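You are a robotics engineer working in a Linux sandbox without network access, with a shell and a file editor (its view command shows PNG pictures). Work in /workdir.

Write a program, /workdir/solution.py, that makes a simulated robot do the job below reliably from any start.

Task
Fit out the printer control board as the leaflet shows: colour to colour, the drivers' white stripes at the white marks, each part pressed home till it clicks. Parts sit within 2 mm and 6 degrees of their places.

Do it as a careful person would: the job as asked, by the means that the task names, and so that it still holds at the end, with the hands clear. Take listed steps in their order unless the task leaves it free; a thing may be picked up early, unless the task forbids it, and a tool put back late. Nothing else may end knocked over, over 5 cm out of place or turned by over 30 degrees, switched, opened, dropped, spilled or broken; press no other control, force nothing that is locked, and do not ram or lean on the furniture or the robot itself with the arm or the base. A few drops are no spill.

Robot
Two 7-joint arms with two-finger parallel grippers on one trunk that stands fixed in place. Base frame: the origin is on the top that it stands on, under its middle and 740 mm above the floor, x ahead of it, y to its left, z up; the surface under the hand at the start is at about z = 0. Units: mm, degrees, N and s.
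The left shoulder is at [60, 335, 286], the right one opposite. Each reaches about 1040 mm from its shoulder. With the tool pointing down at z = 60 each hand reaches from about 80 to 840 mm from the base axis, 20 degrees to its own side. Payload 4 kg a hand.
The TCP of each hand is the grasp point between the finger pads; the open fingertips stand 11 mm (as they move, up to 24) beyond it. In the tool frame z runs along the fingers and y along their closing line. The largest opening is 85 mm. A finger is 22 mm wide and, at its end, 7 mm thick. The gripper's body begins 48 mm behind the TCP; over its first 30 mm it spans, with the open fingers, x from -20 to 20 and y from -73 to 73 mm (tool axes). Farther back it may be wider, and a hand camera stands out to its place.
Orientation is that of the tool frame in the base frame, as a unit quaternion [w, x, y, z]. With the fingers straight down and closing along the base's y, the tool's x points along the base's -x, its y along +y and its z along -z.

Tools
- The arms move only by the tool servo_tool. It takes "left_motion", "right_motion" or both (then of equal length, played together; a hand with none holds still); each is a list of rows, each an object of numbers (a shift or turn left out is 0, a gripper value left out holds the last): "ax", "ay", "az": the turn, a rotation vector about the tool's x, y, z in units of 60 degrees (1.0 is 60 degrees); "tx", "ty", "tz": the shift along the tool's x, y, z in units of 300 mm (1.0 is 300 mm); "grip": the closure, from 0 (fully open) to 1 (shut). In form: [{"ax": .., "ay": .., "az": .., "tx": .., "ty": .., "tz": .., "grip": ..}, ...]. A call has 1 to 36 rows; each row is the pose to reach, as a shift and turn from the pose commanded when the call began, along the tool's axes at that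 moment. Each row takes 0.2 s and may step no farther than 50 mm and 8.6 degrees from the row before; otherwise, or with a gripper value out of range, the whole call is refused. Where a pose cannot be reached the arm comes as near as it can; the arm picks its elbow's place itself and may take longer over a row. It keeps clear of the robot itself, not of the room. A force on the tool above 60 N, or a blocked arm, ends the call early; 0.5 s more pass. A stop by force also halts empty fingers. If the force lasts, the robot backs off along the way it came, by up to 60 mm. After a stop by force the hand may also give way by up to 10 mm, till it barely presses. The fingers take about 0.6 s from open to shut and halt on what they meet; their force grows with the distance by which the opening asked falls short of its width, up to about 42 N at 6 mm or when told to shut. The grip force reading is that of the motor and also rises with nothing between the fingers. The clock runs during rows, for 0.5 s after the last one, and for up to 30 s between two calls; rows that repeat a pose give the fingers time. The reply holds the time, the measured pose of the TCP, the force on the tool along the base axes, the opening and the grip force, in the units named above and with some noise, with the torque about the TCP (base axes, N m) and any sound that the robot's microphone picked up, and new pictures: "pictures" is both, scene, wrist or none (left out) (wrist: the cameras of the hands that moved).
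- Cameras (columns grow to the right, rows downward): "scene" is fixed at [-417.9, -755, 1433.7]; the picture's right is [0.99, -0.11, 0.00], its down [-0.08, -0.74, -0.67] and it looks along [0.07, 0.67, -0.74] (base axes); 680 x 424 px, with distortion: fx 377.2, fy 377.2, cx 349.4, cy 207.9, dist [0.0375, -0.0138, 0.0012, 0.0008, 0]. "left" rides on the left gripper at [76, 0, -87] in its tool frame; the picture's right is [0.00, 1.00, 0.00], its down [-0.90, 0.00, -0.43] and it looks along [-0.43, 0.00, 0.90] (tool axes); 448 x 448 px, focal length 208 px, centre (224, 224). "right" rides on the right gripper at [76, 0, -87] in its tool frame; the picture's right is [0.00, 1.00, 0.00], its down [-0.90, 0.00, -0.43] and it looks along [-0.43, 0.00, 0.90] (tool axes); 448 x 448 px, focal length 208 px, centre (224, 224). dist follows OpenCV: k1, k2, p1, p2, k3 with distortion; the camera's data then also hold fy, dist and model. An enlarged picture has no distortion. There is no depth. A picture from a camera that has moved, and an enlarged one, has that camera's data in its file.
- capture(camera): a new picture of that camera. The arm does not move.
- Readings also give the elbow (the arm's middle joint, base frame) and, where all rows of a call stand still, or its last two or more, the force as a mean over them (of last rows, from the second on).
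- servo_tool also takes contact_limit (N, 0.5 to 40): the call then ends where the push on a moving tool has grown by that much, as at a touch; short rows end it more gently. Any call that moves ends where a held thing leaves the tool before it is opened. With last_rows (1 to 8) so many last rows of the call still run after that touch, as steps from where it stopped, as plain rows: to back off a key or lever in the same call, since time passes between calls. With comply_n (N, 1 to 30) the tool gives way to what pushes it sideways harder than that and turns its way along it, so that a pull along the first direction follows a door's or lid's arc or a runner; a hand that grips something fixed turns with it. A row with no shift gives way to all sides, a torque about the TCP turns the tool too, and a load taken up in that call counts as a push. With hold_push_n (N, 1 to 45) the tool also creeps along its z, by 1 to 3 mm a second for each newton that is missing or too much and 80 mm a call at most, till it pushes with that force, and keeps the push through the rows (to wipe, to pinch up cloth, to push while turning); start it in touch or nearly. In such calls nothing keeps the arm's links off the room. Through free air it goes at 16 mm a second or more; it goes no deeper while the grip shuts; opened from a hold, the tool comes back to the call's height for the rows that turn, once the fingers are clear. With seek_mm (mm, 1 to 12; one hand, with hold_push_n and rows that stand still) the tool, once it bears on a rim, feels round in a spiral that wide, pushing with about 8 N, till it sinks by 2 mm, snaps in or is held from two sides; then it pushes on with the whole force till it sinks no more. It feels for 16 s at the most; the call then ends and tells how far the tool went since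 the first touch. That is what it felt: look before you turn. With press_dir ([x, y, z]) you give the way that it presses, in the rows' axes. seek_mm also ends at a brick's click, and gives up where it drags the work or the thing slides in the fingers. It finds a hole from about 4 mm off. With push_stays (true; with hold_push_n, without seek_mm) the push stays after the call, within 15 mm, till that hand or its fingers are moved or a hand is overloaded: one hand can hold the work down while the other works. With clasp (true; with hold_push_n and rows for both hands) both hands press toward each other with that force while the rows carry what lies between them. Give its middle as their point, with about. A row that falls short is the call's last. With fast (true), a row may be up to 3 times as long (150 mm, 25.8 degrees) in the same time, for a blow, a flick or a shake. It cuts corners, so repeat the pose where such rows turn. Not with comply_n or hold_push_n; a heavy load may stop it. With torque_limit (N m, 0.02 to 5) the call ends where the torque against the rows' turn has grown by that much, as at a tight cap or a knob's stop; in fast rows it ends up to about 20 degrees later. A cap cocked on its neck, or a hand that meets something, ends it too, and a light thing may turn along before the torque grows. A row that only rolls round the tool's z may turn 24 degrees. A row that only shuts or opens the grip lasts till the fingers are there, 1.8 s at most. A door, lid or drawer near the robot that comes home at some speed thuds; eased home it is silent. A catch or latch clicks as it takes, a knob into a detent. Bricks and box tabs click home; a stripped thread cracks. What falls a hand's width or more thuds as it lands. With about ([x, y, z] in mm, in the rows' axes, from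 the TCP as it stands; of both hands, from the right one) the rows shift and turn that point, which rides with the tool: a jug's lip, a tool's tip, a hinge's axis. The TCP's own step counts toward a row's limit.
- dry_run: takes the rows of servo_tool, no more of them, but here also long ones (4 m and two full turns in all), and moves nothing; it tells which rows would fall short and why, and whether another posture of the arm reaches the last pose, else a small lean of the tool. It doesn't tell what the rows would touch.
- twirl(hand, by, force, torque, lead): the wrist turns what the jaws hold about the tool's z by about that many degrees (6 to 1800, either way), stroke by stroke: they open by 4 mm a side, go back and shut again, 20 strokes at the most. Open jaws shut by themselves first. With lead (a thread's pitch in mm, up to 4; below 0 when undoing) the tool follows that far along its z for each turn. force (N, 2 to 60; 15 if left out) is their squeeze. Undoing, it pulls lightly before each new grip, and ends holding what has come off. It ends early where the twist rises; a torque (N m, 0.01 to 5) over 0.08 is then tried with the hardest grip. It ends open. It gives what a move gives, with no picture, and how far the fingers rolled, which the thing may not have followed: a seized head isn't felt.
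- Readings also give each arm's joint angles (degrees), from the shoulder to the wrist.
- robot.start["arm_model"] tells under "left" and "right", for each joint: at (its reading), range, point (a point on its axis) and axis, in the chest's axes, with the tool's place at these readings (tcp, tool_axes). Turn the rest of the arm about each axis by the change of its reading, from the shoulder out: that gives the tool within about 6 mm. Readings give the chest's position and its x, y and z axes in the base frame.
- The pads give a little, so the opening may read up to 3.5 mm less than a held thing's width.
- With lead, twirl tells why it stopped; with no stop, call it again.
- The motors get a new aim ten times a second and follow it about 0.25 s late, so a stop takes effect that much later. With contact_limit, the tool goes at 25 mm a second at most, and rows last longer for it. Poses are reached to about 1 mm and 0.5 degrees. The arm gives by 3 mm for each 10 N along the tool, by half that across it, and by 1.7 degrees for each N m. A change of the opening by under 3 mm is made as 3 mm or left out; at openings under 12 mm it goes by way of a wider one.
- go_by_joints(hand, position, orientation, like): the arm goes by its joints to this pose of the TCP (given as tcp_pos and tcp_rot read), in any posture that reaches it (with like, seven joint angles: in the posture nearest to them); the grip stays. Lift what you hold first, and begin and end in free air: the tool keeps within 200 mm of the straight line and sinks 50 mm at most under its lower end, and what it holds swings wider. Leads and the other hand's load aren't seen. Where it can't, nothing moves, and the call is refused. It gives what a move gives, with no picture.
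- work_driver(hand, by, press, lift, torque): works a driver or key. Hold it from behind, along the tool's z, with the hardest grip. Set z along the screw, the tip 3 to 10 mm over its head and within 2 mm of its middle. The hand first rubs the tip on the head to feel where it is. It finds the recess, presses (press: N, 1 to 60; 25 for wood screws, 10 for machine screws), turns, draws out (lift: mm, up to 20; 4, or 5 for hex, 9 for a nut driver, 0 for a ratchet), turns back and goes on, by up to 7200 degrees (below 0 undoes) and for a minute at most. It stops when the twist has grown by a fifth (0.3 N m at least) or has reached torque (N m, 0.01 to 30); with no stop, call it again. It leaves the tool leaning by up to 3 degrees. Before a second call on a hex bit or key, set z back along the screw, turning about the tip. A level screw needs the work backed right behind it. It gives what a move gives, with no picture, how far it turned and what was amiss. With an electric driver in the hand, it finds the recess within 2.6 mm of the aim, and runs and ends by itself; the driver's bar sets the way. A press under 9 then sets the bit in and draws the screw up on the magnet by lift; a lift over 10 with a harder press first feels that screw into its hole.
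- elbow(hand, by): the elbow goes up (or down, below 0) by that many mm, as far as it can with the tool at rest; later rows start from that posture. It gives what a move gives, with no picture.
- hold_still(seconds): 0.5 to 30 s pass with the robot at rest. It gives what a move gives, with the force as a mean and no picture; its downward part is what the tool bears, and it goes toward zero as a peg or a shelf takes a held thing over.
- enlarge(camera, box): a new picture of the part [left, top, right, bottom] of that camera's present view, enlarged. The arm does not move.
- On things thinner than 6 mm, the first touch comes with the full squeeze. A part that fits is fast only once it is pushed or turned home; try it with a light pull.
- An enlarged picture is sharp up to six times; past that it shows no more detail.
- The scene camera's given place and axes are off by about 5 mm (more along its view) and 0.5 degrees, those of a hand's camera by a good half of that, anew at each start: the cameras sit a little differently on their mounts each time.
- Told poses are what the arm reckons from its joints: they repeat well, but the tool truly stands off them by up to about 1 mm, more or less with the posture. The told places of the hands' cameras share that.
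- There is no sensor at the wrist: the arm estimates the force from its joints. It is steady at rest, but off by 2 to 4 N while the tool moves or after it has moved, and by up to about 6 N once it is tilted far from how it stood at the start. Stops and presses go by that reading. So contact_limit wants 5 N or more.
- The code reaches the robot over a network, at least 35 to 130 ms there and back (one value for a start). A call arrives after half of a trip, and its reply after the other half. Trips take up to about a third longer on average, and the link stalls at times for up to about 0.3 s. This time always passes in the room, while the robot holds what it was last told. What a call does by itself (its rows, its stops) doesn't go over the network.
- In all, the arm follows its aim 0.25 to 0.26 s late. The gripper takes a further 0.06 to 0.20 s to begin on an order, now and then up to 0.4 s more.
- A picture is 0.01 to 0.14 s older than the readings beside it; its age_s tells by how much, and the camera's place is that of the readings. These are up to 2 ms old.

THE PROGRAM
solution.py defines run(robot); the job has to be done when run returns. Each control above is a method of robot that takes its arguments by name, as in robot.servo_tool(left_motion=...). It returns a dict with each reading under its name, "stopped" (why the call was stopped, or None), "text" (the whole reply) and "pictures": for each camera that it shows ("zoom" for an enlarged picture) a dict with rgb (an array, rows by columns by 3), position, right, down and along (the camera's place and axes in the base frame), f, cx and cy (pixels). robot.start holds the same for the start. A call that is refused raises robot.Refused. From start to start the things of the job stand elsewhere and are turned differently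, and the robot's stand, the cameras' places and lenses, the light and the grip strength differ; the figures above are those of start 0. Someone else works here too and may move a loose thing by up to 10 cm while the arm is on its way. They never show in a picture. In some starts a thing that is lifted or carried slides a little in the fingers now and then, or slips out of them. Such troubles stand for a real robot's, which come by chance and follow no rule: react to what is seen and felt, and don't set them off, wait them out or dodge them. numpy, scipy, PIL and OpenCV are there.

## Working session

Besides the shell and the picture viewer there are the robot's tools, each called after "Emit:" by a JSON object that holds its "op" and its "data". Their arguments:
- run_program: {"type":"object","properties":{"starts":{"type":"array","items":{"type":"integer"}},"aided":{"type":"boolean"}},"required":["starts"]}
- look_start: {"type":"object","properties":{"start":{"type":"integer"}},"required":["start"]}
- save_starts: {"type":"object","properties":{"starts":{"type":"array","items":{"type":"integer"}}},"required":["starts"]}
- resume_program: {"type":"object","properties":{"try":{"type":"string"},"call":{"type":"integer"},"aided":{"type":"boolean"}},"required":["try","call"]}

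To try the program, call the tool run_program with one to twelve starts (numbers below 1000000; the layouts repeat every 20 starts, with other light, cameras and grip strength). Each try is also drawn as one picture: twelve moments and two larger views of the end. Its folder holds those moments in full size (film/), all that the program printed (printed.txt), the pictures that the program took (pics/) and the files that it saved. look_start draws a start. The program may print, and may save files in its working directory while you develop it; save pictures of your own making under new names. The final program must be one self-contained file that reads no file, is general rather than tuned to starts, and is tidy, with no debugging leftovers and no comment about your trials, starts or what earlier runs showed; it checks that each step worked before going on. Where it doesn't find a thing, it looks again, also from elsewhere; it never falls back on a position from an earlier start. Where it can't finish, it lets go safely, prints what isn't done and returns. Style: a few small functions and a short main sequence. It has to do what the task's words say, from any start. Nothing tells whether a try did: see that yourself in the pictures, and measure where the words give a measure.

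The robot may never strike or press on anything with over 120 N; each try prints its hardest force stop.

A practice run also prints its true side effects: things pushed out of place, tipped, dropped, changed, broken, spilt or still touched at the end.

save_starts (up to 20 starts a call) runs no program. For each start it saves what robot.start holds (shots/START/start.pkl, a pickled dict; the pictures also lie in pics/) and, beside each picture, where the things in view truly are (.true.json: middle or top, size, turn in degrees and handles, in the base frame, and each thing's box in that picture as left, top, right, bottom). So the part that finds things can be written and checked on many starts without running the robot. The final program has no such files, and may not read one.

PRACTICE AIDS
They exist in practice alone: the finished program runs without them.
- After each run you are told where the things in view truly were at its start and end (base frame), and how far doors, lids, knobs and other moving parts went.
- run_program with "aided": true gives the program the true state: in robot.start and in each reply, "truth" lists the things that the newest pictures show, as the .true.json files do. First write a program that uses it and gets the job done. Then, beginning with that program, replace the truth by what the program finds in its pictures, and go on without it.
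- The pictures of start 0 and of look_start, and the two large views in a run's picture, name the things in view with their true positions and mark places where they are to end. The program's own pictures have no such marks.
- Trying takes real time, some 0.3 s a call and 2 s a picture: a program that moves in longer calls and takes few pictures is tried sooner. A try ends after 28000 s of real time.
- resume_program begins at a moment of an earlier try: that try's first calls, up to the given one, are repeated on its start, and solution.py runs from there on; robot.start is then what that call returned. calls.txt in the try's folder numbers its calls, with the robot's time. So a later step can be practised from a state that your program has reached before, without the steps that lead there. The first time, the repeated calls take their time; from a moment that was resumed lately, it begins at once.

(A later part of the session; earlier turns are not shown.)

Emit:
{"op": "run_program", "data": {"starts": [1003,1004,1009,2014,2009,2012,2016,2018,2019,2007]}}

```text
start 1003: the program ran to its end; ended at 1213 s after 869 calls; force stops 0; side effects: none; picture: runs/035_start1003/film.png
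truly, at the start (base frame, mm): printer control board middle [264.0, -210.0, 25.0], turned -92.0 degrees; green heat sink middle [324.0, 43.0, 14.0], turned 7.0 degrees; blue heat sink middle [371.0, 3.0, 14.0], turned -82.0 degrees; yellow heat sink middle [387.0, -48.0, 14.0], turned -17.0 degrees; red fuse middle [212.0, -449.0, 11.0], turned -128.0 degrees; blue fuse middle [321.0, -482.0, 11.0], turned -142.0 degrees; green terminal block middle [228.0, -341.0, 10.0], turned -179.0 degrees; orange terminal block middle [281.0, -368.0, 15.0], turned -76.0 degrees; radio module middle [290.0, -485.0, 17.0], turned -90.0 degrees; fan bridge middle [382.0, -501.0, 14.0], turned -85.0 degrees; control board leaflet middle [569.0, -225.0, 133.0], turned -97.0 degrees; fuse parts board middle [308.0, -445.0, 8.0], turned -90.0 degrees; driver parts board middle [298.0, 9.0, 8.0], turned -91.0 degrees
truly, at the end (base frame, mm): printer control board middle [264.0, -210.0, 25.0], turned -92.0 degrees; red stepper driver middle [294.0, -169.0, 22.0], turned -92.0 degrees; green stepper driver middle [293.0, -197.0, 22.0], turned -92.0 degrees; blue stepper driver middle [292.0, -225.0, 22.0], turned -92.0 degrees; yellow stepper driver middle [291.0, -253.0, 22.0], turned -92.0 degrees; red heat sink middle [293.0, -169.0, 33.0], turned 88.0 degrees; green heat sink middle [292.0, -197.0, 33.0], turned -2.0 degrees; blue heat sink middle [291.0, -225.0, 33.0], turned 178.0 degrees; yellow heat sink middle [290.0, -253.0, 33.0], turned 178.0 degrees; red fuse middle [235.0, -213.0, 26.0], turned 88.0 degrees; blue fuse middle [233.0, -239.0, 26.0], turned -92.0 degrees; green terminal block middle [237.0, -145.0, 26.0], turned -92.0 degrees; orange terminal block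 middle [236.0, -181.0, 26.0], turned -92.0 degrees; radio module middle [232.0, -273.0, 25.0], turned 87.0 degrees; fan bridge middle [292.0, -211.0, 47.0], turned -92.0 degrees; teal t-shirt middle [225.0, 327.0, 44.0], its own corners (two of the hem, then the upper outer ends) [[234.0, 233.0, 4.0], [206.0, 337.0, 2.0], [354.0, 246.0, 12.0], [166.0, 258.0, 1.0]], the middle of its top edge [258.0, 437.0, 5.0], 12% lying open
setbacks 2 refused 0 snaps 15 gave up 0 END t 1212.8 real 2294

start 1004: the program ran to its end; ended at 1051 s after 818 calls; force stops 0; side effects: none; picture: runs/035_start1004/film.png
truly, at the start (base frame, mm): printer control board middle [291.0, -93.0, 25.0], turned -167.0 degrees; red heat sink middle [400.0, 198.0, 14.0], turned 141.0 degrees; green heat sink middle [379.0, 76.0, 14.0], turned 123.0 degrees; blue heat sink middle [406.0, 226.0, 14.0], turned -90.0 degrees; yellow heat sink middle [380.0, 158.0, 14.0], turned 122.0 degrees; blue fuse middle [323.0, -355.0, 11.0], turned 35.0 degrees; green terminal block middle [234.0, -334.0, 15.0], turned -166.0 degrees; orange terminal block middle [269.0, -290.0, 15.0], turned 17.0 degrees; radio module middle [211.0, -370.0, 15.0], turned 51.0 degrees; fan bridge middle [368.0, -295.0, 14.0], turned -90.0 degrees; control board leaflet middle [593.0, -73.0, 133.0], turned -96.0 degrees; fuse parts board middle [308.0, -295.0, 8.0], turned -90.0 degrees; driver parts board middle [308.0, 155.0, 8.0], turned -90.0 degrees
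truly, at the end (base frame, mm): printer control board middle [291.0, -93.0, 25.0], turned -167.0 degrees; red stepper driver middle [338.0, -111.0, 22.0], turned -167.0 degrees; green stepper driver middle [311.0, -117.0, 22.0], turned -167.0 degrees; blue stepper driver middle [284.0, -123.0, 22.0], turned -167.0 degrees; yellow stepper driver middle [256.0, -130.0, 22.0], turned -167.0 degrees; red heat sink middle [338.0, -110.0, 33.0], turned -77.0 degrees; green heat sink middle [311.0, -116.0, 33.0], turned -167.0 degrees; blue heat sink middle [284.0, -123.0, 33.0], turned 103.0 degrees; yellow heat sink middle [256.0, -129.0, 33.0], turned -77.0 degrees; red fuse middle [280.0, -64.0, 26.0], turned 13.0 degrees; blue fuse middle [255.0, -71.0, 26.0], turned -167.0 degrees; green terminal block middle [347.0, -49.0, 26.0], turned -166.0 degrees; orange terminal block middle [312.0, -57.0, 26.0], turned -166.0 degrees; radio module middle [222.0, -78.0, 24.0], turned 13.0 degrees; fan bridge middle [297.0, -120.0, 47.0], turned 13.0 degrees; teal t-shirt middle [225.0, 477.0, 44.0], its own corners (two of the hem, then the upper outer ends) [[234.0, 383.0, 4.0], [206.0, 487.0, 2.0], [354.0, 396.0, 12.0], [166.0, 408.0, 1.0]], the middle of its top edge [258.0, 587.0, 5.0], 12% lying open
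setbacks 0 refused 0 snaps 15 gave up 0 END t 1050.7 real 2144

start 1009: the program ran to its end; ended at 1129 s after 820 calls; force stops 0; side effects: none; picture: runs/035_start1009/film.png
truly, at the start (base frame, mm): printer control board middle [324.0, 48.0, 25.0], turned -166.0 degrees; blue stepper driver middle [275.0, 305.0, 13.0], turned -93.0 degrees; yellow stepper driver middle [270.0, 225.0, 13.0], turned -93.0 degrees; red heat sink middle [346.0, 277.0, 14.0], turned 121.0 degrees; green heat sink middle [384.0, 283.0, 14.0], turned -56.0 degrees; blue heat sink middle [368.0, 327.0, 14.0], turned -42.0 degrees; yellow heat sink middle [293.0, 335.0, 14.0], turned -116.0 degrees; red fuse middle [252.0, -191.0, 11.0], turned 99.0 degrees; blue fuse middle [395.0, -133.0, 11.0], turned -76.0 degrees; green terminal block middle [204.0, -160.0, 15.0], turned 31.0 degrees; orange terminal block middle [292.0, -116.0, 15.0], turned -171.0 degrees; radio module middle [290.0, -235.0, 17.0], turned -90.0 degrees; fan bridge middle [372.0, -264.0, 14.0], turned 118.0 degrees; control board leaflet middle [597.0, -17.0, 133.0], turned -82.0 degrees; driver parts board middle [298.0, 264.0, 8.0], turned -93.0 degrees; fuse parts board middle [308.0, -195.0, 8.0], turned -90.0 degrees
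truly, at the end (base frame, mm): printer control board middle [324.0, 48.0, 25.0], turned -166.0 degrees; red stepper driver middle [371.0, 31.0, 22.0], turned -166.0 degrees; red fuse middle [313.0, 77.0, 26.0], turned 14.0 degrees; blue fuse middle [287.0, 71.0, 26.0], turned -166.0 degrees; green terminal block middle [379.0, 93.0, 26.0], turned -166.0 degrees; orange terminal block middle [344.0, 84.0, 26.0], turned -166.0 degrees; radio module middle [255.0, 62.0, 24.0], turned 13.0 degrees; fan bridge middle [330.0, 21.0, 47.0], turned -166.0 degrees; teal t-shirt middle [225.0, 577.0, 44.0], its own corners (two of the hem, then the upper outer ends) [[234.0, 483.0, 4.0], [206.0, 587.0, 2.0], [354.0, 496.0, 12.0], [166.0, 508.0, 1.0]], the middle of its top edge [258.0, 687.0, 5.0], 12% lying open
setbacks 4 refused 0 snaps 14 gave up 0 END t 1128.5 real 2212

start 2014: the program ran to its end; ended at 1222 s after 867 calls; force stops 0; side effects: none; picture: runs/035_start2014/film.png
truly, at the start (base frame, mm): printer control board middle [290.0, -143.0, 25.0], turned -17.0 degrees; red heat sink middle [406.0, 113.0, 14.0], turned -122.0 degrees; green heat sink middle [324.0, 51.0, 14.0], turned 116.0 degrees; blue heat sink middle [398.0, 65.0, 14.0], turned -86.0 degrees; yellow heat sink middle [402.0, 182.0, 14.0], turned 69.0 degrees; red fuse middle [281.0, -355.0, 11.0], turned 130.0 degrees; blue fuse middle [323.0, -290.0, 11.0], turned 102.0 degrees; orange terminal block middle [289.0, -279.0, 15.0], turned -106.0 degrees; radio module middle [290.0, -385.0, 17.0], turned -90.0 degrees; fan bridge middle [368.0, -345.0, 14.0], turned -90.0 degrees; control board leaflet middle [568.0, -137.0, 133.0], turned -99.0 degrees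; fuse parts board middle [308.0, -345.0, 8.0], turned -90.0 degrees; driver parts board middle [308.0, 105.0, 8.0], turned -90.0 degrees
truly, at the end (base frame, mm): printer control board middle [290.0, -143.0, 25.0], turned -17.0 degrees; red stepper driver middle [258.0, -104.0, 22.0], turned -16.0 degrees; red fuse middle [285.0, -173.0, 27.0], turned 163.0 degrees; blue fuse middle [310.0, -180.0, 26.0], turned -17.0 degrees; green terminal block middle [220.0, -153.0, 26.0], turned -16.0 degrees; orange terminal block middle [255.0, -164.0, 26.0], turned -16.0 degrees; radio module middle [343.0, -190.0, 24.0], turned -17.0 degrees; fan bridge middle [298.0, -116.0, 47.0], turned -17.0 degrees; teal t-shirt middle [225.0, 427.0, 44.0], its own corners (two of the hem, then the upper outer ends) [[234.0, 333.0, 4.0], [206.0, 437.0, 2.0], [354.0, 346.0, 12.0], [166.0, 358.0, 1.0]], the middle of its top edge [258.0, 537.0, 5.0], 12% lying open
setbacks 2 refused 0 snaps 14 gave up 0 END t 1222.4 real 2323

start 2009: the program ran to its end; ended at 1071 s after 838 calls; force stops 0; side effects: none; picture: runs/035_start2009/film.png
truly, at the start (base frame, mm): printer control board middle [324.0, 48.0, 25.0], turned -166.0 degrees; red heat sink middle [346.0, 277.0, 14.0], turned 121.0 degrees; green heat sink middle [384.0, 283.0, 14.0], turned -56.0 degrees; blue heat sink middle [368.0, 327.0, 14.0], turned -42.0 degrees; blue fuse middle [395.0, -133.0, 11.0], turned -76.0 degrees; green terminal block middle [204.0, -160.0, 15.0], turned 31.0 degrees; orange terminal block middle [292.0, -116.0, 15.0], turned -171.0 degrees; fan bridge middle [372.0, -264.0, 14.0], turned 118.0 degrees; control board leaflet middle [597.0, -17.0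, 133.0], turned -82.0 degrees; driver parts board middle [298.0, 264.0, 8.0], turned -93.0 degrees; fuse parts board middle [308.0, -195.0, 8.0], turned -90.0 degrees; teal t-shirt middle [225.0, 577.0, 44.0], its own corners (two of the hem, then the upper outer ends) [[234.0, 483.0, 4.0], [206.0, 587.0, 2.0], [354.0, 496.0, 12.0], [166.0, 508.0, 1.0]], the middle of its top edge [258.0, 687.0, 5.0], 12% lying open
truly, at the end (base frame, mm): printer control board middle [324.0, 48.0, 25.0], turned -166.0 degrees; red stepper driver middle [371.0, 31.0, 22.0], turned -166.0 degrees; red fuse middle [313.0, 77.0, 27.0], turned 14.0 degrees; blue fuse middle [287.0, 70.0, 26.0], turned -166.0 degrees; green terminal block middle [379.0, 93.0, 26.0], turned -166.0 degrees; orange terminal block middle [344.0, 84.0, 26.0], turned -166.0 degrees; radio module middle [254.0, 62.0, 24.0], turned 13.0 degrees; fan bridge middle [330.0, 21.0, 47.0], turned 14.0 degrees; teal t-shirt middle [225.0, 577.0, 44.0], its own corners (two of the hem, then the upper outer ends) [[234.0, 483.0, 4.0], [206.0, 587.0, 2.0], [354.0, 496.0, 12.0], [166.0, 508.0, 1.0]], the middle of its top edge [258.0, 687.0, 5.0], 12% lying open
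setbacks 4 refused 0 snaps 14 gave up 0 END t 1070.5 real 2241

start 2012: the program ran to its end; ended at 1197 s after 870 calls; force stops 0; side effects: none; picture: runs/035_start2012/film.png
truly, at the start (base frame, mm): printer control board middle [276.0, 16.0, 25.0], turned -2.0 degrees; red stepper driver middle [233.0, 295.0, 13.0], turned -90.0 degrees; green stepper driver middle [233.0, 215.0, 13.0], turned -90.0 degrees; blue stepper driver middle [283.0, 295.0, 13.0], turned -90.0 degrees; yellow stepper driver middle [283.0, 215.0, 13.0], turned -90.0 degrees; red heat sink middle [253.0, 330.0, 14.0], turned 139.0 degrees; green heat sink middle [380.0, 208.0, 14.0], turned -176.0 degrees; blue heat sink middle [339.0, 270.0, 14.0], turned -161.0 degrees; yellow heat sink middle [396.0, 265.0, 14.0], turned 47.0 degrees; red fuse middle [293.0, -111.0, 11.0], turned 77.0 degrees; blue fuse middle [231.0, -272.0, 11.0], turned -144.0 degrees; green terminal block middle [301.0, -202.0, 15.0], turned -114.0 degrees; orange terminal block middle [232.0, -177.0, 15.0], turned -137.0 degrees; radio module middle [318.0, -264.0, 15.0], turned -26.0 degrees; fan bridge middle [368.0, -195.0, 14.0], turned -90.0 degrees; control board leaflet middle [600.0, -45.0, 133.0], turned -91.0 degrees
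truly, at the end (base frame, mm): printer control board middle [276.0, 16.0, 25.0], turned -2.0 degrees; red stepper driver middle [235.0, 45.0, 22.0], turned -1.0 degrees; green stepper driver middle [263.0, 44.0, 22.0], turned -2.0 degrees; blue stepper driver middle [291.0, 43.0, 22.0], turned -1.0 degrees; yellow stepper driver middle [319.0, 42.0, 22.0], turned -2.0 degrees; red heat sink middle [235.0, 44.0, 33.0], turned 178.0 degrees; green heat sink middle [263.0, 43.0, 33.0], turned 88.0 degrees; blue heat sink middle [291.0, 42.0, 33.0], turned -92.0 degrees; yellow heat sink middle [319.0, 41.0, 33.0], turned -2.0 degrees; red fuse middle [279.0, -15.0, 26.0], turned -2.0 degrees; blue fuse middle [305.0, -15.0, 26.0], turned -2.0 degrees; green terminal block middle [211.0, -13.0, 26.0], turned -2.0 degrees; orange terminal block middle [247.0, -14.0, 26.0], turned -1.0 degrees; radio module middle [339.0, -16.0, 24.0], turned -1.0 degrees; fan bridge middle [277.0, 43.0, 47.0], turned -1.0 degrees; teal t-shirt middle [225.0, 577.0, 44.0], its own corners (two of the hem, then the upper outer ends) [[234.0, 483.0, 4.0], [206.0, 587.0, 2.0], [354.0, 496.0, 12.0], [166.0, 508.0, 1.0]], the middle of its top edge [258.0, 687.0, 5.0], 12% lying open
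setbacks 3 refused 0 snaps 14 gave up 0 END t 1196.8 real 2278

start 2016: the program ran to its end; ended at 1137 s after 846 calls; force stops 1, the hardest at 60 N; side effects: none; picture: runs/035_start2016/film.png
truly, at the start (base frame, mm): printer control board middle [284.0, -274.0, 25.0], turned -97.0 degrees; red heat sink middle [355.0, -63.0, 14.0], turned -43.0 degrees; green heat sink middle [361.0, 28.0, 14.0], turned -150.0 degrees; blue heat sink middle [346.0, -9.0, 14.0], turned 81.0 degrees; yellow heat sink middle [359.0, -120.0, 14.0], turned -121.0 degrees; red fuse middle [261.0, -481.0, 11.0], turned 87.0 degrees; blue fuse middle [324.0, -558.0, 11.0], turned 177.0 degrees; green terminal block middle [233.0, -450.0, 19.0], turned -90.0 degrees; orange terminal block middle [318.0, -431.0, 15.0], turned 64.0 degrees; radio module middle [290.0, -535.0, 17.0], turned -90.0 degrees; fan bridge middle [368.0, -495.0, 14.0], turned -90.0 degrees; control board leaflet middle [555.0, -132.0, 133.0], turned -93.0 degrees; fuse parts board middle [308.0, -495.0, 8.0], turned -90.0 degrees; driver parts board middle [306.0, -30.0, 8.0], turned -102.0 degrees
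truly, at the end (base frame, mm): printer control board middle [284.0, -274.0, 25.0], turned -97.0 degrees; yellow stepper driver middle [306.0, -319.0, 22.0], turned -97.0 degrees; yellow heat sink middle [305.0, -319.0, 33.0], turned 83.0 degrees; red fuse middle [253.0, -275.0, 26.0], turned 83.0 degrees; blue fuse middle [250.0, -300.0, 27.0], turned -97.0 degrees; green terminal block middle [262.0, -207.0, 26.0], turned -97.0 degrees; orange terminal block middle [257.0, -243.0, 26.0], turned -97.0 degrees; radio module middle [246.0, -334.0, 24.0], turned 83.0 degrees; fan bridge middle [312.0, -278.0, 47.0], turned -97.0 degrees; teal t-shirt middle [225.0, 277.0, 44.0], its own corners (two of the hem, then the upper outer ends) [[234.0, 183.0, 4.0], [206.0, 287.0, 2.0], [354.0, 196.0, 12.0], [166.0, 208.0, 1.0]], the middle of its top edge [258.0, 387.0, 5.0], 12% lying open
setbacks 0 refused 0 snaps 14 gave up 0 END t 1137.1 real 2209

start 2018: the program ran to its end; ended at 1072 s after 841 calls; force stops 1, the hardest at 60 N; side effects: none; picture: runs/035_start2018/film.png
truly, at the start (base frame, mm): printer control board middle [278.0, -216.0, 25.0], turned -93.0 degrees; green stepper driver middle [233.0, -35.0, 13.0], turned -90.0 degrees; yellow stepper driver middle [283.0, -35.0, 13.0], turned -90.0 degrees; green heat sink middle [385.0, 83.0, 14.0], turned 19.0 degrees; blue heat sink middle [403.0, -69.0, 14.0], turned 47.0 degrees; red fuse middle [204.0, -401.0, 11.0], turned -176.0 degrees; blue fuse middle [208.0, -487.0, 11.0], turned -159.0 degrees; green terminal block middle [268.0, -410.0, 15.0], turned 43.0 degrees; orange terminal block middle [288.0, -362.0, 15.0], turned 168.0 degrees; radio module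 middle [270.0, -520.0, 15.0], turned -28.0 degrees; fan bridge middle [355.0, -478.0, 14.0], turned 65.0 degrees; control board leaflet middle [550.0, -175.0, 133.0], turned -88.0 degrees; fuse parts board middle [310.0, -444.0, 8.0], turned -94.0 degrees; driver parts board middle [308.0, 5.0, 8.0], turned -90.0 degrees
truly, at the end (base frame, mm): printer control board middle [278.0, -216.0, 25.0], turned -93.0 degrees; red stepper driver middle [308.0, -176.0, 22.0], turned -94.0 degrees; green stepper driver middle [307.0, -204.0, 22.0], turned -93.0 degrees; blue stepper driver middle [305.0, -232.0, 22.0], turned -93.0 degrees; yellow stepper driver middle [303.0, -260.0, 22.0], turned -93.0 degrees; red heat sink middle [307.0, -176.0, 33.0], turned -93.0 degrees; green heat sink middle [306.0, -204.0, 33.0], turned -3.0 degrees; blue heat sink middle [304.0, -232.0, 33.0], turned -3.0 degrees; yellow heat sink middle [302.0, -260.0, 33.0], turned 87.0 degrees; red fuse middle [248.0, -218.0, 26.0], turned 87.0 degrees; blue fuse middle [246.0, -244.0, 27.0], turned -93.0 degrees; green terminal block middle [252.0, -150.0, 26.0], turned -94.0 degrees; orange terminal block middle [250.0, -186.0, 26.0], turned -94.0 degrees; radio module middle [244.0, -278.0, 24.0], turned 87.0 degrees; fan bridge middle [306.0, -218.0, 47.0], turned 87.0 degrees; teal t-shirt middle [225.0, 327.0, 44.0], its own corners (two of the hem, then the upper outer ends) [[234.0, 233.0, 4.0], [206.0, 337.0, 2.0], [354.0, 246.0, 12.0], [166.0, 258.0, 1.0]], the middle of its top edge [258.0, 437.0, 5.0], 12% lying open
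setbacks 0 refused 0 snaps 14 gave up 0 END t 1072.3 real 2250

start 2019: the program ran to its end; ended at 1340 s after 963 calls; force stops 0; side effects: none; picture: runs/035_start2019/film.png
truly, at the start (base frame, mm): printer control board middle [277.0, -168.0, 25.0], turned -92.0 degrees; red stepper driver middle [233.0, 95.0, 13.0], turned -90.0 degrees; green stepper driver middle [233.0, 15.0, 13.0], turned -90.0 degrees; blue stepper driver middle [283.0, 95.0, 13.0], turned -90.0 degrees; yellow stepper driver middle [283.0, 15.0, 13.0], turned -90.0 degrees; red heat sink middle [405.0, 104.0, 14.0], turned -167.0 degrees; green heat sink middle [354.0, 1.0, 14.0], turned 83.0 degrees; blue heat sink middle [355.0, 56.0, 14.0], turned 63.0 degrees; yellow heat sink middle [234.0, 129.0, 14.0], turned -63.0 degrees; red fuse middle [198.0, -356.0, 11.0], turned -170.0 degrees; blue fuse middle [324.0, -335.0, 11.0], turned -79.0 degrees; green terminal block middle [244.0, -313.0, 15.0], turned 1.0 degrees; orange terminal block middle [269.0, -368.0, 15.0], turned 26.0 degrees; radio module middle [290.0, -435.0, 17.0], turned -90.0 degrees; fan bridge middle [361.0, -433.0, 14.0], turned -93.0 degrees; driver parts board middle [308.0, 55.0, 8.0], turned -90.0 degrees
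truly, at the end (base frame, mm): printer control board middle [277.0, -168.0, 25.0], turned -92.0 degrees; red stepper driver middle [306.0, -127.0, 22.0], turned -92.0 degrees; green stepper driver middle [305.0, -154.0, 22.0], turned -92.0 degrees; blue stepper driver middle [304.0, -182.0, 22.0], turned -92.0 degrees; yellow stepper driver middle [303.0, -210.0, 22.0], turned -92.0 degrees; red heat sink middle [305.0, -126.0, 33.0], turned -92.0 degrees; green heat sink middle [304.0, -154.0, 33.0], turned -2.0 degrees; blue heat sink middle [303.0, -182.0, 33.0], turned -3.0 degrees; yellow heat sink middle [302.0, -210.0, 33.0], turned -2.0 degrees; red fuse middle [247.0, -171.0, 26.0], turned 88.0 degrees; blue fuse middle [246.0, -197.0, 26.0], turned -92.0 degrees; green terminal block middle [249.0, -103.0, 26.0], turned -92.0 degrees; orange terminal block middle [248.0, -139.0, 26.0], turned -92.0 degrees; radio module middle [245.0, -230.0, 24.0], turned 88.0 degrees; fan bridge middle [305.0, -168.0, 47.0], turned -92.0 degrees; teal t-shirt middle [225.0, 377.0, 44.0], its own corners (two of the hem, then the upper outer ends) [[234.0, 283.0, 4.0], [206.0, 387.0, 2.0], [354.0, 296.0, 12.0], [166.0, 308.0, 1.0]], the middle of its top edge [258.0, 487.0, 5.0], 12% lying open
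setbacks 5 refused 0 snaps 14 gave up 0 END t 1339.6 real 2596

start 2007: the program ran to its end; ended at 1116 s after 808 calls; force stops 0; side effects: none; picture: runs/035_start2007/film.png
truly, at the start (base frame, mm): printer control board middle [284.0, -281.0, 25.0], turned -171.0 degrees; red stepper driver middle [228.0, -4.0, 13.0], turned -87.0 degrees; green stepper driver middle [232.0, -84.0, 13.0], turned -87.0 degrees; blue stepper driver middle [277.0, -1.0, 13.0], turned -87.0 degrees; yellow stepper driver middle [282.0, -81.0, 13.0], turned -87.0 degrees; red heat sink middle [379.0, -96.0, 14.0], turned 110.0 degrees; green heat sink middle [263.0, 33.0, 14.0], turned -31.0 degrees; blue heat sink middle [342.0, -36.0, 14.0], turned -27.0 degrees; yellow heat sink middle [323.0, -86.0, 14.0], turned -99.0 degrees; red fuse middle [207.0, -491.0, 11.0], turned 156.0 degrees; blue fuse middle [238.0, -555.0, 19.0], turned -90.0 degrees; green terminal block middle [302.0, -470.0, 15.0], turned -153.0 degrees; orange terminal block middle [202.0, -440.0, 15.0], turned 162.0 degrees; radio module middle [295.0, -555.0, 15.0], turned 124.0 degrees; fan bridge middle [383.0, -571.0, 14.0], turned 89.0 degrees; driver parts board middle [305.0, -40.0, 8.0], turned -87.0 degrees
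truly, at the end (base frame, mm): printer control board middle [284.0, -281.0, 25.0], turned -171.0 degrees; red stepper driver middle [330.0, -302.0, 22.0], turned -171.0 degrees; green stepper driver middle [302.0, -306.0, 22.0], turned -171.0 degrees; yellow stepper driver middle [247.0, -316.0, 22.0], turned -171.0 degrees; red heat sink middle [329.0, -301.0, 33.0], turned 99.0 degrees; yellow heat sink middle [247.0, -315.0, 33.0], turned -81.0 degrees; red fuse middle [275.0, -252.0, 27.0], turned 9.0 degrees; blue fuse middle [249.0, -257.0, 26.0], turned 9.0 degrees; green terminal block middle [342.0, -241.0, 26.0], turned -171.0 degrees; orange terminal block middle [306.0, -247.0, 26.0], turned -170.0 degrees; radio module middle [216.0, -262.0, 24.0], turned -170.0 degrees; fan bridge middle [288.0, -309.0, 47.0], turned -171.0 degrees; teal t-shirt middle [225.0, 277.0, 44.0], its own corners (two of the hem, then the upper outer ends) [[234.0, 183.0, 4.0], [206.0, 287.0, 2.0], [354.0, 196.0, 12.0], [166.0, 208.0, 1.0]], the middle of its top edge [258.0, 387.0, 5.0], 12% lying open
setbacks 2 refused 0 snaps 14 gave up 0 END t 1116.4 real 2147
```

```bash
cd /workdir; ls -d runs/03[3-9]*; md5sum solution.py; diff -r /tmp/src_032 src | wc -l; grep "SETBACK\|GAVE\|STOPPED\|HANG\|pop\|NO WAY\|STANDS" runs/035_start*/log.txt | cut -c1-220
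```

```text
runs/035_start1003
runs/035_start1004
runs/035_start1009
runs/035_start2007
runs/035_start2009
runs/035_start2012
runs/035_start2014
runs/035_start2016
runs/035_start2018
runs/035_start2019
937c9fdacabfbff447d5c49efc9f8a0c  solution.py
62
runs/035_start1003/log.txt:    HEARD pop t 415.4
runs/035_start1003/log.txt:SETBACK the right arm was stopped on its way t 689.0
runs/035_start1003/log.txt:SETBACK the fingers have no room at the red fuse t 700.5
runs/035_start1003/log.txt:  STANDS True 057_stands tray [0.66 0.34 0.16] points 367
runs/035_start1004/log.txt:    HEARD pop t 314.8
runs/035_start1009/log.txt:    STOPPED stopped in row 6 (left hand): the held thing left the tool; the commanded pose is now the measured one t 511.7
runs/035_start1009/log.txt:SETBACK the left arm was stopped on its way t 511.7
runs/035_start1009/log.txt:SETBACK the green heatsink slipped out t 511.7
runs/035_start1009/log.txt:  STANDS True 058_stands tray [0.79 0.3  0.23] points 381
runs/035_start1009/log.txt:    STOPPED stopped in row 8 (left hand): the held thing left the tool; the commanded pose is now the measured one t 998.9
runs/035_start1009/log.txt:SETBACK the left arm was stopped on its way t 998.9
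runs/035_start1009/log.txt:SETBACK the purple radio module slipped out t 998.9
runs/035_start2007/log.txt:  STANDS True 042_stands tray [0.71 0.31 0.28] points 364
runs/035_start2007/log.txt:    STOPPED stopped in row 12 (right hand): the held thing left the tool; the commanded pose is now the measured one t 802.9
runs/035_start2007/log.txt:SETBACK the right arm was stopped on its way t 802.9
runs/035_start2007/log.txt:SETBACK the green terminal block slipped out t 802.9
runs/035_start2009/log.txt:    STOPPED stopped in row 6 (left hand): the held thing left the tool; the commanded pose is now the measured one t 447.5
runs/035_start2009/log.txt:SETBACK the left arm was stopped on its way t 447.5
runs/035_start2009/log.txt:SETBACK the green heatsink slipped out t 447.5
runs/035_start2009/log.txt:  STANDS True 056_stands tray [0.78 0.31 0.25] points 386
runs/035_start2009/log.txt:    STOPPED stopped in row 7 (left hand): the held thing left the tool; the commanded pose is now the measured one t 975.5
runs/035_start2009/log.txt:SETBACK the left arm was stopped on its way t 975.5
runs/035_start2009/log.txt:SETBACK the teal fan bridge slipped out t 975.5
runs/035_start2012/log.txt:SETBACK the fingers missed the red heatsink t 428.1
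runs/035_start2012/log.txt:SETBACK the red heatsink is not where it was t 439.6
runs/035_start2012/log.txt:SETBACK the purple radio module is not where it was t 1076.6
runs/035_start2014/log.txt:  STANDS True 003_stands tray [0.67 0.34 0.39] points 177
runs/035_start2014/log.txt:  STANDS True 010_stands tray [0.83 0.22 0.12] points 180
runs/035_start2014/log.txt:SETBACK the yellow heatsink is not where it was t 593.4
runs/035_start2014/log.txt:SETBACK the right arm was stopped on its way t 869.1
runs/035_start2014/log.txt:  STANDS True 065_stands tray [0.7  0.38 0.31] points 284
runs/035_start2016/log.txt:    STOPPED stopped in row 2 (right hand): the force on the tool passed its limit at 60 N (the readings are from after the stop); the commanded pose is now the measured one t 839.0
runs/035_start2016/log.txt:  STANDS True 048_stands tray [0.63 0.36 0.22] points 346
runs/035_start2016/log.txt:  STANDS True 058_stands tray [0.69 0.3  0.19] points 302
runs/035_start2018/log.txt:    STOPPED stopped in row 2 (right hand): the force on the tool passed its limit at 60 N (the readings are from after the stop); the commanded pose is now the measured one t 842.3
runs/035_start2019/log.txt:    STOPPED stopped in row 7 (right hand): the held thing left the tool; the commanded pose is now the measured one t 172.2
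runs/035_start2019/log.txt:SETBACK the right arm was stopped on its way t 172.2
runs/035_start2019/log.txt:SETBACK the red driver slipped out t 172.2
runs/035_start2019/log.txt:SETBACK the red driver is not in its place t 174.5
runs/035_start2019/log.txt:    STOPPED stopped in row 3 (right hand): the held thing left the tool; the commanded pose is now the measured one t 230.6
runs/035_start2019/log.txt:SETBACK the red driver slipped out t 230.6
runs/035_start2019/log.txt: plan NO WAY 26s
runs/035_start2019/log.txt: plan NO WAY 19s
runs/035_start2019/log.txt:  STANDS True 055_stands tray [0.7  0.28 0.14] points 398
runs/035_start2019/log.txt:SETBACK the right arm was stopped on its way t 1170.6
runs/035_start2019/log.txt:  STANDS True 068_stands tray [0.71 0.29 0.18] points 446
```

```bash
cd /workdir; for s in 1003 1004; do echo "--- $s"; grep -B12 -A10 "HEARD pop" runs/035_start$s/log.txt | cut -c1-190; done; for s in 1003 2014 2019; do echo "--- $s"; grep -B3 -A4 "PLAY FAILED" runs/035_start$s/log.txt | cut -c1-250; done
```

```text
--- 1003
 plan left  final cost 0.94 axis 1 open+10 touch 1 start [273. -31.  36.  90.   0.   0.] goal [ 291. -253.   46.   88.    0.    0.] 2s
  locate 018_loc_yellow_driver [ 0.1  0.   0.   0.   0.  -0.1] match 0.78 like 0.91 twin 0.69
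  lower -2.5 [-0.5 -0.5] 
  picked w 20.4 of 20.3
  held [-0.3  0.2 -0.2] [ 0.   0.5 -0.1] match 0.62 w 20.4
  board 019_aim True [ 0.1 -0.6 -0.4 -0.1] match 0.66
  lower 0.1 [ 0.4 -0.1] 
  held [-0.1  0.   0. ] [ 0.1 -0.7 -0.1] match 0.38 w 20.4
  board 020_aim True [0.1 0.  0.2 0.1] match 0.53
  push 11 from 5.1 [-0.  0.  1.] to 1.1 [-0.  1. 11.]  w 20.4
    HEARD snap t 413.2
  push 28 from 1.1 [-0.  1. 11.] to 0.5 [-1.  2. 21.] clicked w 20.4
    HEARD pop t 415.4
  board  True [ 0.   0.1 -0.1 -0.1] match 0.68
  locate 021_loc_yellow_driver [0.3 0.3 0.  0.  0.  0. ] match 0.59 like 0.64 twin 0.46
  way round 022_way_yellow_driver 1.0 0.64 0.46
  lower -3.6 [-0.2 -0. ] 
    HEARD snap t 433.8
  push 53 from 1.0 [-1.  2.  6.] to -0.7 [-2.  4. 21.] clicked w 0.0
  board  True [-0.1  0.   0.   0. ] match 0.68
  way round 023_way_yellow_driver 1.0 0.67 0.50
== red heatsink t 438.7 real 1244
 plan left  final cost 0.26 axis 1 open+10 touch 0 start [ 268.   83.   35. -136.    0.    0.] goal [ 292. -169.   54.   88.    0.    0.] 4s
--- 1004
 plan right final cost 0.83 axis 1 open+10 touch 0 start [283. 195.  36. -90.   0.   0.] goal [ 284. -123.   46. -167.    0.    0.] 3s
  locate 014_loc_blue_driver [-1.   0.   0.   0.   0.  -0.3] match 0.83 like 0.92 twin 0.62
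  lower -0.4 [-0.1  0.4] 
  picked w 20.3 of 20.3
  held [-0.1  0.  -1. ] [0.  0.7 0. ] match 0.68 w 20.3
  board 015_aim True [-0.2 -0.1 -0.1  0.1] match 0.78
  lower 0.4 [-0.1  0.1] 
  held [-0.1  0.   0. ] [ 0.1 -0.3  0. ] match 0.58 w 20.3
  board 016_aim True [0.1 0.1 0.2 0. ] match 0.82
  push 11 from 2.1 [ 0. -0.  2.] to 1.9 [ 1. -0. 12.]  w 20.3
    HEARD snap t 313.1
  push 28 from 1.9 [ 1. -0. 12.] to 1.6 [-1. -1. 27.] clicked w 20.3
    HEARD pop t 314.8
  board  True [-0.1 -0.1 -0.2  0. ] match 0.84
  locate 017_loc_blue_driver [-0.4 -0.1  0.   0.   0.   0. ] match 0.75 like 0.75 twin 0.52
  way round 018_way_blue_driver 1.0 0.75 0.52
  lower -3.3 [ 0.1 -0.3] stop
    HEARD snap t 331.7
  push 53 from 1.2 [ 0. -0.  1.] to -0.5 [-2. -0. 21.] clicked w 0.0
  board  True [ 0.1  0.2 -0.1  0. ] match 0.83
  way round 019_way_blue_driver 1.0 0.51 0.40
== yellow driver t 336.1 real 1161
 plan left  final cost 1.04 axis 1 open+10 touch 0 start [283. 115.  36. -90.   0.   0.] goal [ 257. -129.   45. -167.    0.    0.] 6s
--- 1003
  board 026_aim True [0.2 0.2 0.1 0. ] match 0.60
  push 11 from 1.1 [-0.  1.  4.] to 1.0 [-1.  1. 11.]  w 12.8
  push 28 from 1.0 [-1.  1. 11.] to -0.0 [-1.  1. 28.]  w 12.8
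PLAY FAILED left [ 292.5  -169.5    66.5    87.73   -0.42    0.56   -0.  ] [ 292.5  -169.1    63.1    87.73   -0.42    0.56   -0.  ] [62.  46.9 -5.2 83.1  5.2 49.6 23.5] [-1.6 -0.2 -1.2]
  board  True [-0.4 -0.1  0.1  0. ] match 0.67
  locate 027_loc_red_heatsink [0.5 0.1 0.  0.  0.  0.1] match 0.46 like 0.45 twin 0.45
  lower -3.7 [-0.3  0.2] 
    HEARD snap t 507.2
--
  push 11 from 1.3 [-0.  0.  3.] to 1.2 [-0.  2. 12.]  w 12.8
    HEARD snap t 651.1
  push 28 from 1.2 [-0.  2. 12.] to 0.1 [-2.  4. 19.] clicked w 12.8
PLAY FAILED left [ 289.   -253.5    66.2    87.73   -0.08   -0.08   -0.  ] [ 289.2  -253.1    62.6    87.73    0.     -0.16   -0.  ] [66.1 56.5 -5.3 61.5  5.1 62.3 20.8] [-1.4 -0.6 -0.5]
  board  True [ 0.  -0.1  0.1  0. ] match 0.67
== red fuse t 659.2 real 1584
 plan right final cost 9.58 axis 1 open+4 touch 1 start [ 229. -433.   30.   44.    0.   60.] goal [ 234. -194.   49.  -92.    0.  -30.] 16s
  swing left [ -1. 250. 450. 180.] True [66. 54. -6. 61.  5. 65. 21.]
  swing right [-40. 330. 260. 160.] True [-76.  -8.  -0.  87.   0. 100.   1.]
  locate 037_loc_red_fuse [0.  0.3 0.3 0.3 0.  0. ] match 0.71 like 0.75 twin 0.63
  tray [ 0.  -0.3  0.2]
PLAY FAILED right [ 228.39 -433.22   83.03   43.4    -0.     60.     -0.  ] [ 221.1  -456.9    92.5  -151.62   -0.16    1.22    0.  ] [-95.9  45.  -86.3 145.1  62.5  51.4  -9.8] [-2.7 -1.5 -0.3]
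SETBACK the right arm was stopped on its way t 689.0
 plan right final cost 7.94 axis 1 open+4 touch 1 start [ 225. -437.   34. -137.    0.  -45.] goal [ 234. -190.   44.   88.    0.   45.] 19s
  locate 038_loc_red_fuse [ 0.  -0.2  0.6 -0.3  0.   0. ] match 0.65 like 0.65 twin 0.54
  tray [-0.6  0.7 -0.1]
--- 2014
  board 036_aim True [-0.1  0.   0.   0. ] match 0.76
  push 11 from 1.1 [-0. -0.  5.] to 1.0 [-1.  0. 13.]  w 12.8
  push 28 from 1.0 [-1.  0. 13.] to 0.2 [-2. -2. 29.]  w 12.8
PLAY FAILED right [ 312.   -120.8    67.2   -16.55    0.16   -0.32   -0.  ] [ 311.6  -121.     63.5   -16.68    0.16   -0.32   -0.  ] [  2.7  40.  -52.7 126.5  53.5  39.7  69.5] [-0.4 -0.1 -1.4]
  board  True [0.1 0.  0.1 0. ] match 0.82
  locate 037_loc_blue_heatsink [ 0.3  0.2  0.   0.   0.  -0.1] match 0.69 like 0.54 twin 0.54
  lower -3.4 [ 0.2 -0.1] stop
    HEARD snap t 575.1
--
  push 11 from 1.8 [0. 1. 6.] to 1.6 [-1.  0. 12.]  w 12.8
    HEARD snap t 652.4
  push 28 from 1.6 [-1.  0. 12.] to 0.4 [-3.  4. 20.] clicked w 12.8
PLAY FAILED left [ 337.42 -128.9    65.8   -16.32    0.05    0.27   -0.  ] [ 337.2  -128.4    62.6   -15.98    0.07    0.36    0.  ] [ 33.7  55.9 -47.4  84.4  44.4  60.  104.5] [ 0.  -0.7 -2. ]
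  board  True [ 0.2  0.  -0.1  0. ] match 0.83
== red fuse t 659.7 real 1608
 plan right REST  cost 2.66 axis 1 open+10 touch 1 start [ 284. -358.   35.  134.    0.  -15.] goal [332. 109.  35. 180.   0. -15.] 10s
  swing left [  9. 250. 450. 180.] True [ 33.  53. -49.  83.  43.  63. 106.]
--
  tray [ 0.1  0.7 -0.1]
  lower -1.1 [-0.1 -0.1] 
  picked w 20.5 of 20.3
PLAY FAILED right [ 225.31 -135.67  101.51   73.54   -0.     45.     -0.  ] [ 223.1  -239.3   101.2   119.8    -0.04  -18.51    0.  ] [-28.7  19.3 -36.7 145.  -12.4  27.1 -56. ] [-0.4  0.1 -0.9]
SETBACK the right arm was stopped on its way t 869.1
  lower 0.3 [-0.2 -0.2] stop
      try green terminal block [ 205. -272.   14.] 0.75
      try green terminal block [ 215. -252.   38.] 0.75
--- 2019
  lower -0.5 [0.3 0.7] 
  picked w 20.4 of 20.3
    STOPPED stopped in row 7 (right hand): the held thing left the tool; the commanded pose is now the measured one t 172.2
PLAY FAILED right [ 306.38 -126.83   96.    -91.88    0.     -0.      0.  ] [297.   -98.9   96.1  -91.78   0.16   0.16  -0.  ] [ 11.7  30.4 -43.7 124.1  34.8  37.9   8.3] [-0.6  0.7  1.8]
SETBACK the right arm was stopped on its way t 172.2
SETBACK the red driver slipped out t 172.2
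  board  True [-0.4  0.5  0.   0. ] match 0.76
  locate 003_loc_red_driver [-0.4 -0.8  0.   0.   0.   0. ] match 0.30 like 0.26 twin 0.24
--
  locate 005_loc_red_driver [-0.1 -0.3  0.   0.   0.   0.1] match 0.75 like 0.90 twin 0.90
  lower -0.9 [ 0.1 -0.1] 
    STOPPED stopped in row 3 (right hand): the held thing left the tool; the commanded pose is now the measured one t 230.6
PLAY FAILED right [270.74 -54.29 103.46 -54.89  -0.12 -44.73   0.  ] [270.6  -54.   103.2  -54.57  -0.28 -44.83  -0.  ] [ 58.3  49.7 -32.9 102.4  48.1  84.5   7.6] [0.4 0.1 3.9]
SETBACK the red driver slipped out t 230.6
      try red driver [295. -38.   6.] 0.76
identify 6 [(array([271., -54.,  12.]), [3, 3])] 1s missing []
    found red driver [295.5 -38.    5.1] up [-0. -0. -1.] yaw 90
--
  board 031_aim True [0.2 0.2 0.  0.1] match 0.69
  push 11 from 1.1 [-2.  2.  6.] to 1.1 [-2.  3. 11.]  w 20.4
  push 28 from 1.1 [-2.  3. 11.] to 1.1 [-1.  2. 29.]  w 20.4
PLAY FAILED left [ 304.1  -209.9    59.1    88.06   -0.27    1.54   -0.  ] [ 303.7  -209.4    55.3    88.06   -0.35    1.61    0.  ] [64.8 51.4 -1.3 74.4  0.8 52.6 25.9] [-1.3 -0.3 -1.9]
  board  True [-0.2 -0.2  0.1  0. ] match 0.79
  locate 032_loc_yellow_driver [0.2 0.2 0.  0.  0.  0. ] match 0.74 like 0.72 twin 0.55
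  way round 033_way_yellow_driver 1.0 0.72 0.55
  lower -3.7 [ 0.6 -0.9] 
--
  push 11 from 1.5 [-1.  1.  4.] to 1.4 [-1.  1. 12.]  w 12.8
    HEARD snap t 750.4
  push 28 from 1.4 [-1.  1. 12.] to -0.9 [-1.  1. 25.] clicked w 12.8
PLAY FAILED left [ 305.5  -126.03   64.72   88.22   -0.51    0.38    0.  ] [ 304.7  -125.3    61.6    88.22   -0.33    0.32    0.  ] [60.4 43.6 -2.2 90.8  2.4 45.1 28.1] [ 1.  -1.  -0.5]
  board  True [ 0.  -0.1  0.2  0. ] match 0.81
== green heatsink t 758.3 real 1848
 plan left  final cost 0.26 axis 1 open+10 touch 0 start [354.   2.  35. 173.   0.   0.] goal [ 305. -154.   54.   88.    0.    0.] 19s
  locate 038_loc_green_heatsink [-0.4 -0.1  0.   0.   0.   0.2] match 0.71 like 0.81 twin 0.81
--
  board 043_aim True [-0.1  0.   0.2  0. ] match 0.70
  push 11 from 1.6 [0. 1. 3.] to 1.5 [-0.  2. 12.]  w 12.8
  push 28 from 1.5 [-0.  2. 12.] to 0.1 [-1.  3. 29.]  w 12.8
PLAY FAILED left [ 304.1  -182.7    66.1    87.89   -0.51    1.29    0.  ] [ 303.9  -182.2    62.3    87.89   -0.34    1.13    0.  ] [62.3 48.4 -3.6 79.8  3.3 50.7 25.3] [ 0.2 -0.8  0.7]
  board  True [ 0.2 -0.1 -0.1  0.1] match 0.80
  locate 044_loc_blue_heatsink [ 0.3  0.4  0.   0.   0.  -0.3] match 0.62 like 0.52 twin 0.52
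  lower -3.6 [-0.1 -0.6] 
    HEARD snap t 865.1
--
 plan right final cost 3.36 axis 0 open+10 touch 1 start [ 277. -387.   33.  115.    0.  -45.] goal [ 267. -139.   45.   -2.    0.   45.] 1s
  locate 062_loc_orange_terminal_block [2.6 0.  0.9 0.  1.6 0. ] match 0.58 like 0.71 twin 0.61
  tray [ 0.2 -0.2  0.1]
PLAY FAILED right [ 280.58 -386.72   83.56  116.5     0.    -45.     -0.  ] [ 290.6  -347.     82.9   -45.07   -0.08   -5.49    0.  ] [-52.3  50.  -86.  145.   71.9  59.8  48.1] [ 1.  -0.4  3.5]
SETBACK the right arm was stopped on its way t 1170.6
 plan right final cost 4.58 axis 0 open+10 touch 1 start [ 281. -387.   34.  117.    0.  -45.] goal [ 268. -139.   46.   -2.    0.   45.] 7s
  swing right [-20. 330. 260. 318.] True [-52.  50. -86. 145.  72.  60.  48.]
  locate 063_loc_orange_terminal_block [-0.3  0.   0.1  0.  -0.3  0. ] match 0.54 like 0.68 twin 0.58
```

```bash
cd /workdir; for s in 2016 2018; do echo "--- $s"; grep -B10 -A6 "passed its limit" runs/035_start$s/log.txt | cut -c1-190; done; for s in 1003 1004 2014; do head -8 runs/035_start$s/log.txt | cut -c1-150; done; grep -h "picked w" runs/035_start*/log.txt | awk '{printf "%.1f\n",$3-$5}' | sort -n | uniq -c
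```

```text
--- 2016
 plan right final cost 4.72 axis 1 open+10 touch 1 start [316. -29.  35.   0.   0. -30.] goal [ 247. -324.   36.  -97.    0.   60.] 15s
  locate 043_loc_blue_fuse [ 0.  -0.9 -0.8  0.5  0.   0. ] match 0.84 like 0.87 twin 0.69
  lower -0.4 [0.2 0.2] 
  picked w 18.8 of 19.0
  held [0.1 0.  0.1] [-0.1 -0.1  0.1] match 0.70 w 18.8
  board 044_aim True [-0.1 -0.5  0.   0.1] match 0.84
  lower 0.1 [ 0.7 -0. ] 
  held [0. 0. 0.] [-0.1  0.6 -0.1] match 0.77 w 18.8
  board 045_aim True [0.2 0.4 0.  0. ] match 0.82
  push 11 from 5.5 [ 0. -0.  1.] to 4.4 [ 1. -0. 14.]  w 18.8
    STOPPED stopped in row 2 (right hand): the force on the tool passed its limit at 60 N (the readings are from after the stop); the commanded pose is now the measured one t 839.0
    HEARD snap t 839.0
  push 28 from 4.7 [ 1. -0. 14.] to 0.1 [-0.  1.  0.] clicked w 18.8
  board  True [0.1 0.3 0.  0. ] match 0.89
== green terminal block t 847.1 real 1839
 plan right final cost 1.35 axis 0 open+10 touch 1 start [ 240. -450.   43.    0.    0.   20.] goal [ 269. -208.   49.   -7.    0.   20.] 2s
  locate 046_loc_green_terminal_block [-0.9  4.7  0.   0.   0.  -0.2] match 0.61 like 0.74 twin 0.74
--- 2018
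  locate 046_loc_green_terminal_block [-2.   0.   2.2  0.   0.8  0. ] match 0.62 like 0.72 twin 0.61
  tray [ 3.8 -0.3 -0.1]
  lower -1.2 [ 0.4 -0. ] 
  picked w 20.3 of 20.3
  held [ 0.1 -0.1  0. ] [ 0.3  0.  -0.4] match 0.51 w 20.3
  board 047_aim True [ 0.   0.   0.1 -0.1] match 0.85
  lower -0.0 [ 0.1 -0.2] 
  held [0. 0. 0.] [ 0.1  0.1 -0.1] match 0.54 w 20.3
  board 048_aim True [ 0.2 -0.3  0.   0. ] match 0.69
  push 11 from 2.4 [ 1. -3.  0.] to 2.0 [ 0. -0. 12.]  w 20.3
    STOPPED stopped in row 2 (right hand): the force on the tool passed its limit at 60 N (the readings are from after the stop); the commanded pose is now the measured one t 842.3
  push 28 from 2.1 [ 0. -0. 12.] to 2.1 [-1. -1.  0.]  w 20.3
  board  True [-0.2  0.3  0.2  0. ] match 0.82
  locate 049_loc_green_terminal_block [ 0.   0.   0.   0.   0.  -0.3] match 0.58 like 0.48 twin 0.44
  way round 050_way_green_terminal_block 1.0 0.48 0.44
  lower -3.0 [0.1 0.3] stop
    HEARD snap t 859.9
  swing left [ -1. 250. 450. 180.] True [ 41.  49.   4.  30.  -3. 101. 141.]
  sight right 0.69 [ 263.37 -213.7     0.    -91.98]
  swing right [-75. 250. 450. 180.] True [ -1.   7.  -7. 101.   1.  72. -66.]
  swing left [-69. 480. 260. 249.] True [  1.  -8.   1.  88.   0. 100.   1.]
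  sight left 0.66 [ 262.53 -207.72    0.    -91.96]
  sight left 0.65 [ 266.46 -210.21    0.    -91.94]
  sight left 0.57 [ 261.72 -211.99    0.    -91.92]
  sight left 0.63 [ 261.34 -209.8     0.    -91.97]
  swing left [ 14. 250. 450. 180.] True [ 12.  43. -32.  56.  21.  85. 142.]
  sight right 0.72 [ 295.81  -89.41    0.   -166.88]
  swing right [-50. 250. 450. 180.] True [ 38.  18.  21.  87.  -7.  76. -76.]
  swing left [-60. 480. 260. 255.] True [-13.  -8.   2.  87.   0. 100.   1.]
  sight left 0.79 [ 292.62  -95.02    0.   -166.96]
  sight left 0.80 [ 288.15  -94.29    0.   -166.95]
  sight left 0.73 [ 290.    -91.26    0.   -166.84]
  sight left 0.80 [ 292.79  -92.      0.   -166.94]
  swing left [  9. 250. 450. 180.] True [ 22.  37. -20.  56.  12.  88. 142.]
  sight right 0.75 [ 292.17 -144.09    0.    -16.4 ]
  swing right [-65. 250. 450. 180.] True [ 28.   8.  11.  99.  -2.  73. -77.]
  swing left [-63. 480. 260. 258.] True [-10.  -8.  -0.  87.   0. 100.   1.]
  sight left 0.78 [ 287.04 -140.33    0.    -16.62]
  sight left 0.82 [ 293.73 -141.12    0.    -16.63]
  sight left 0.80 [ 291.56 -146.95    0.    -16.65]
  sight left 0.77 [ 286.65 -144.11    0.    -16.6 ]
      4 -0.3
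     51 -0.2
     20 -0.1
     37 0.0
     34 0.1
     15 0.2
      1 0.4
```

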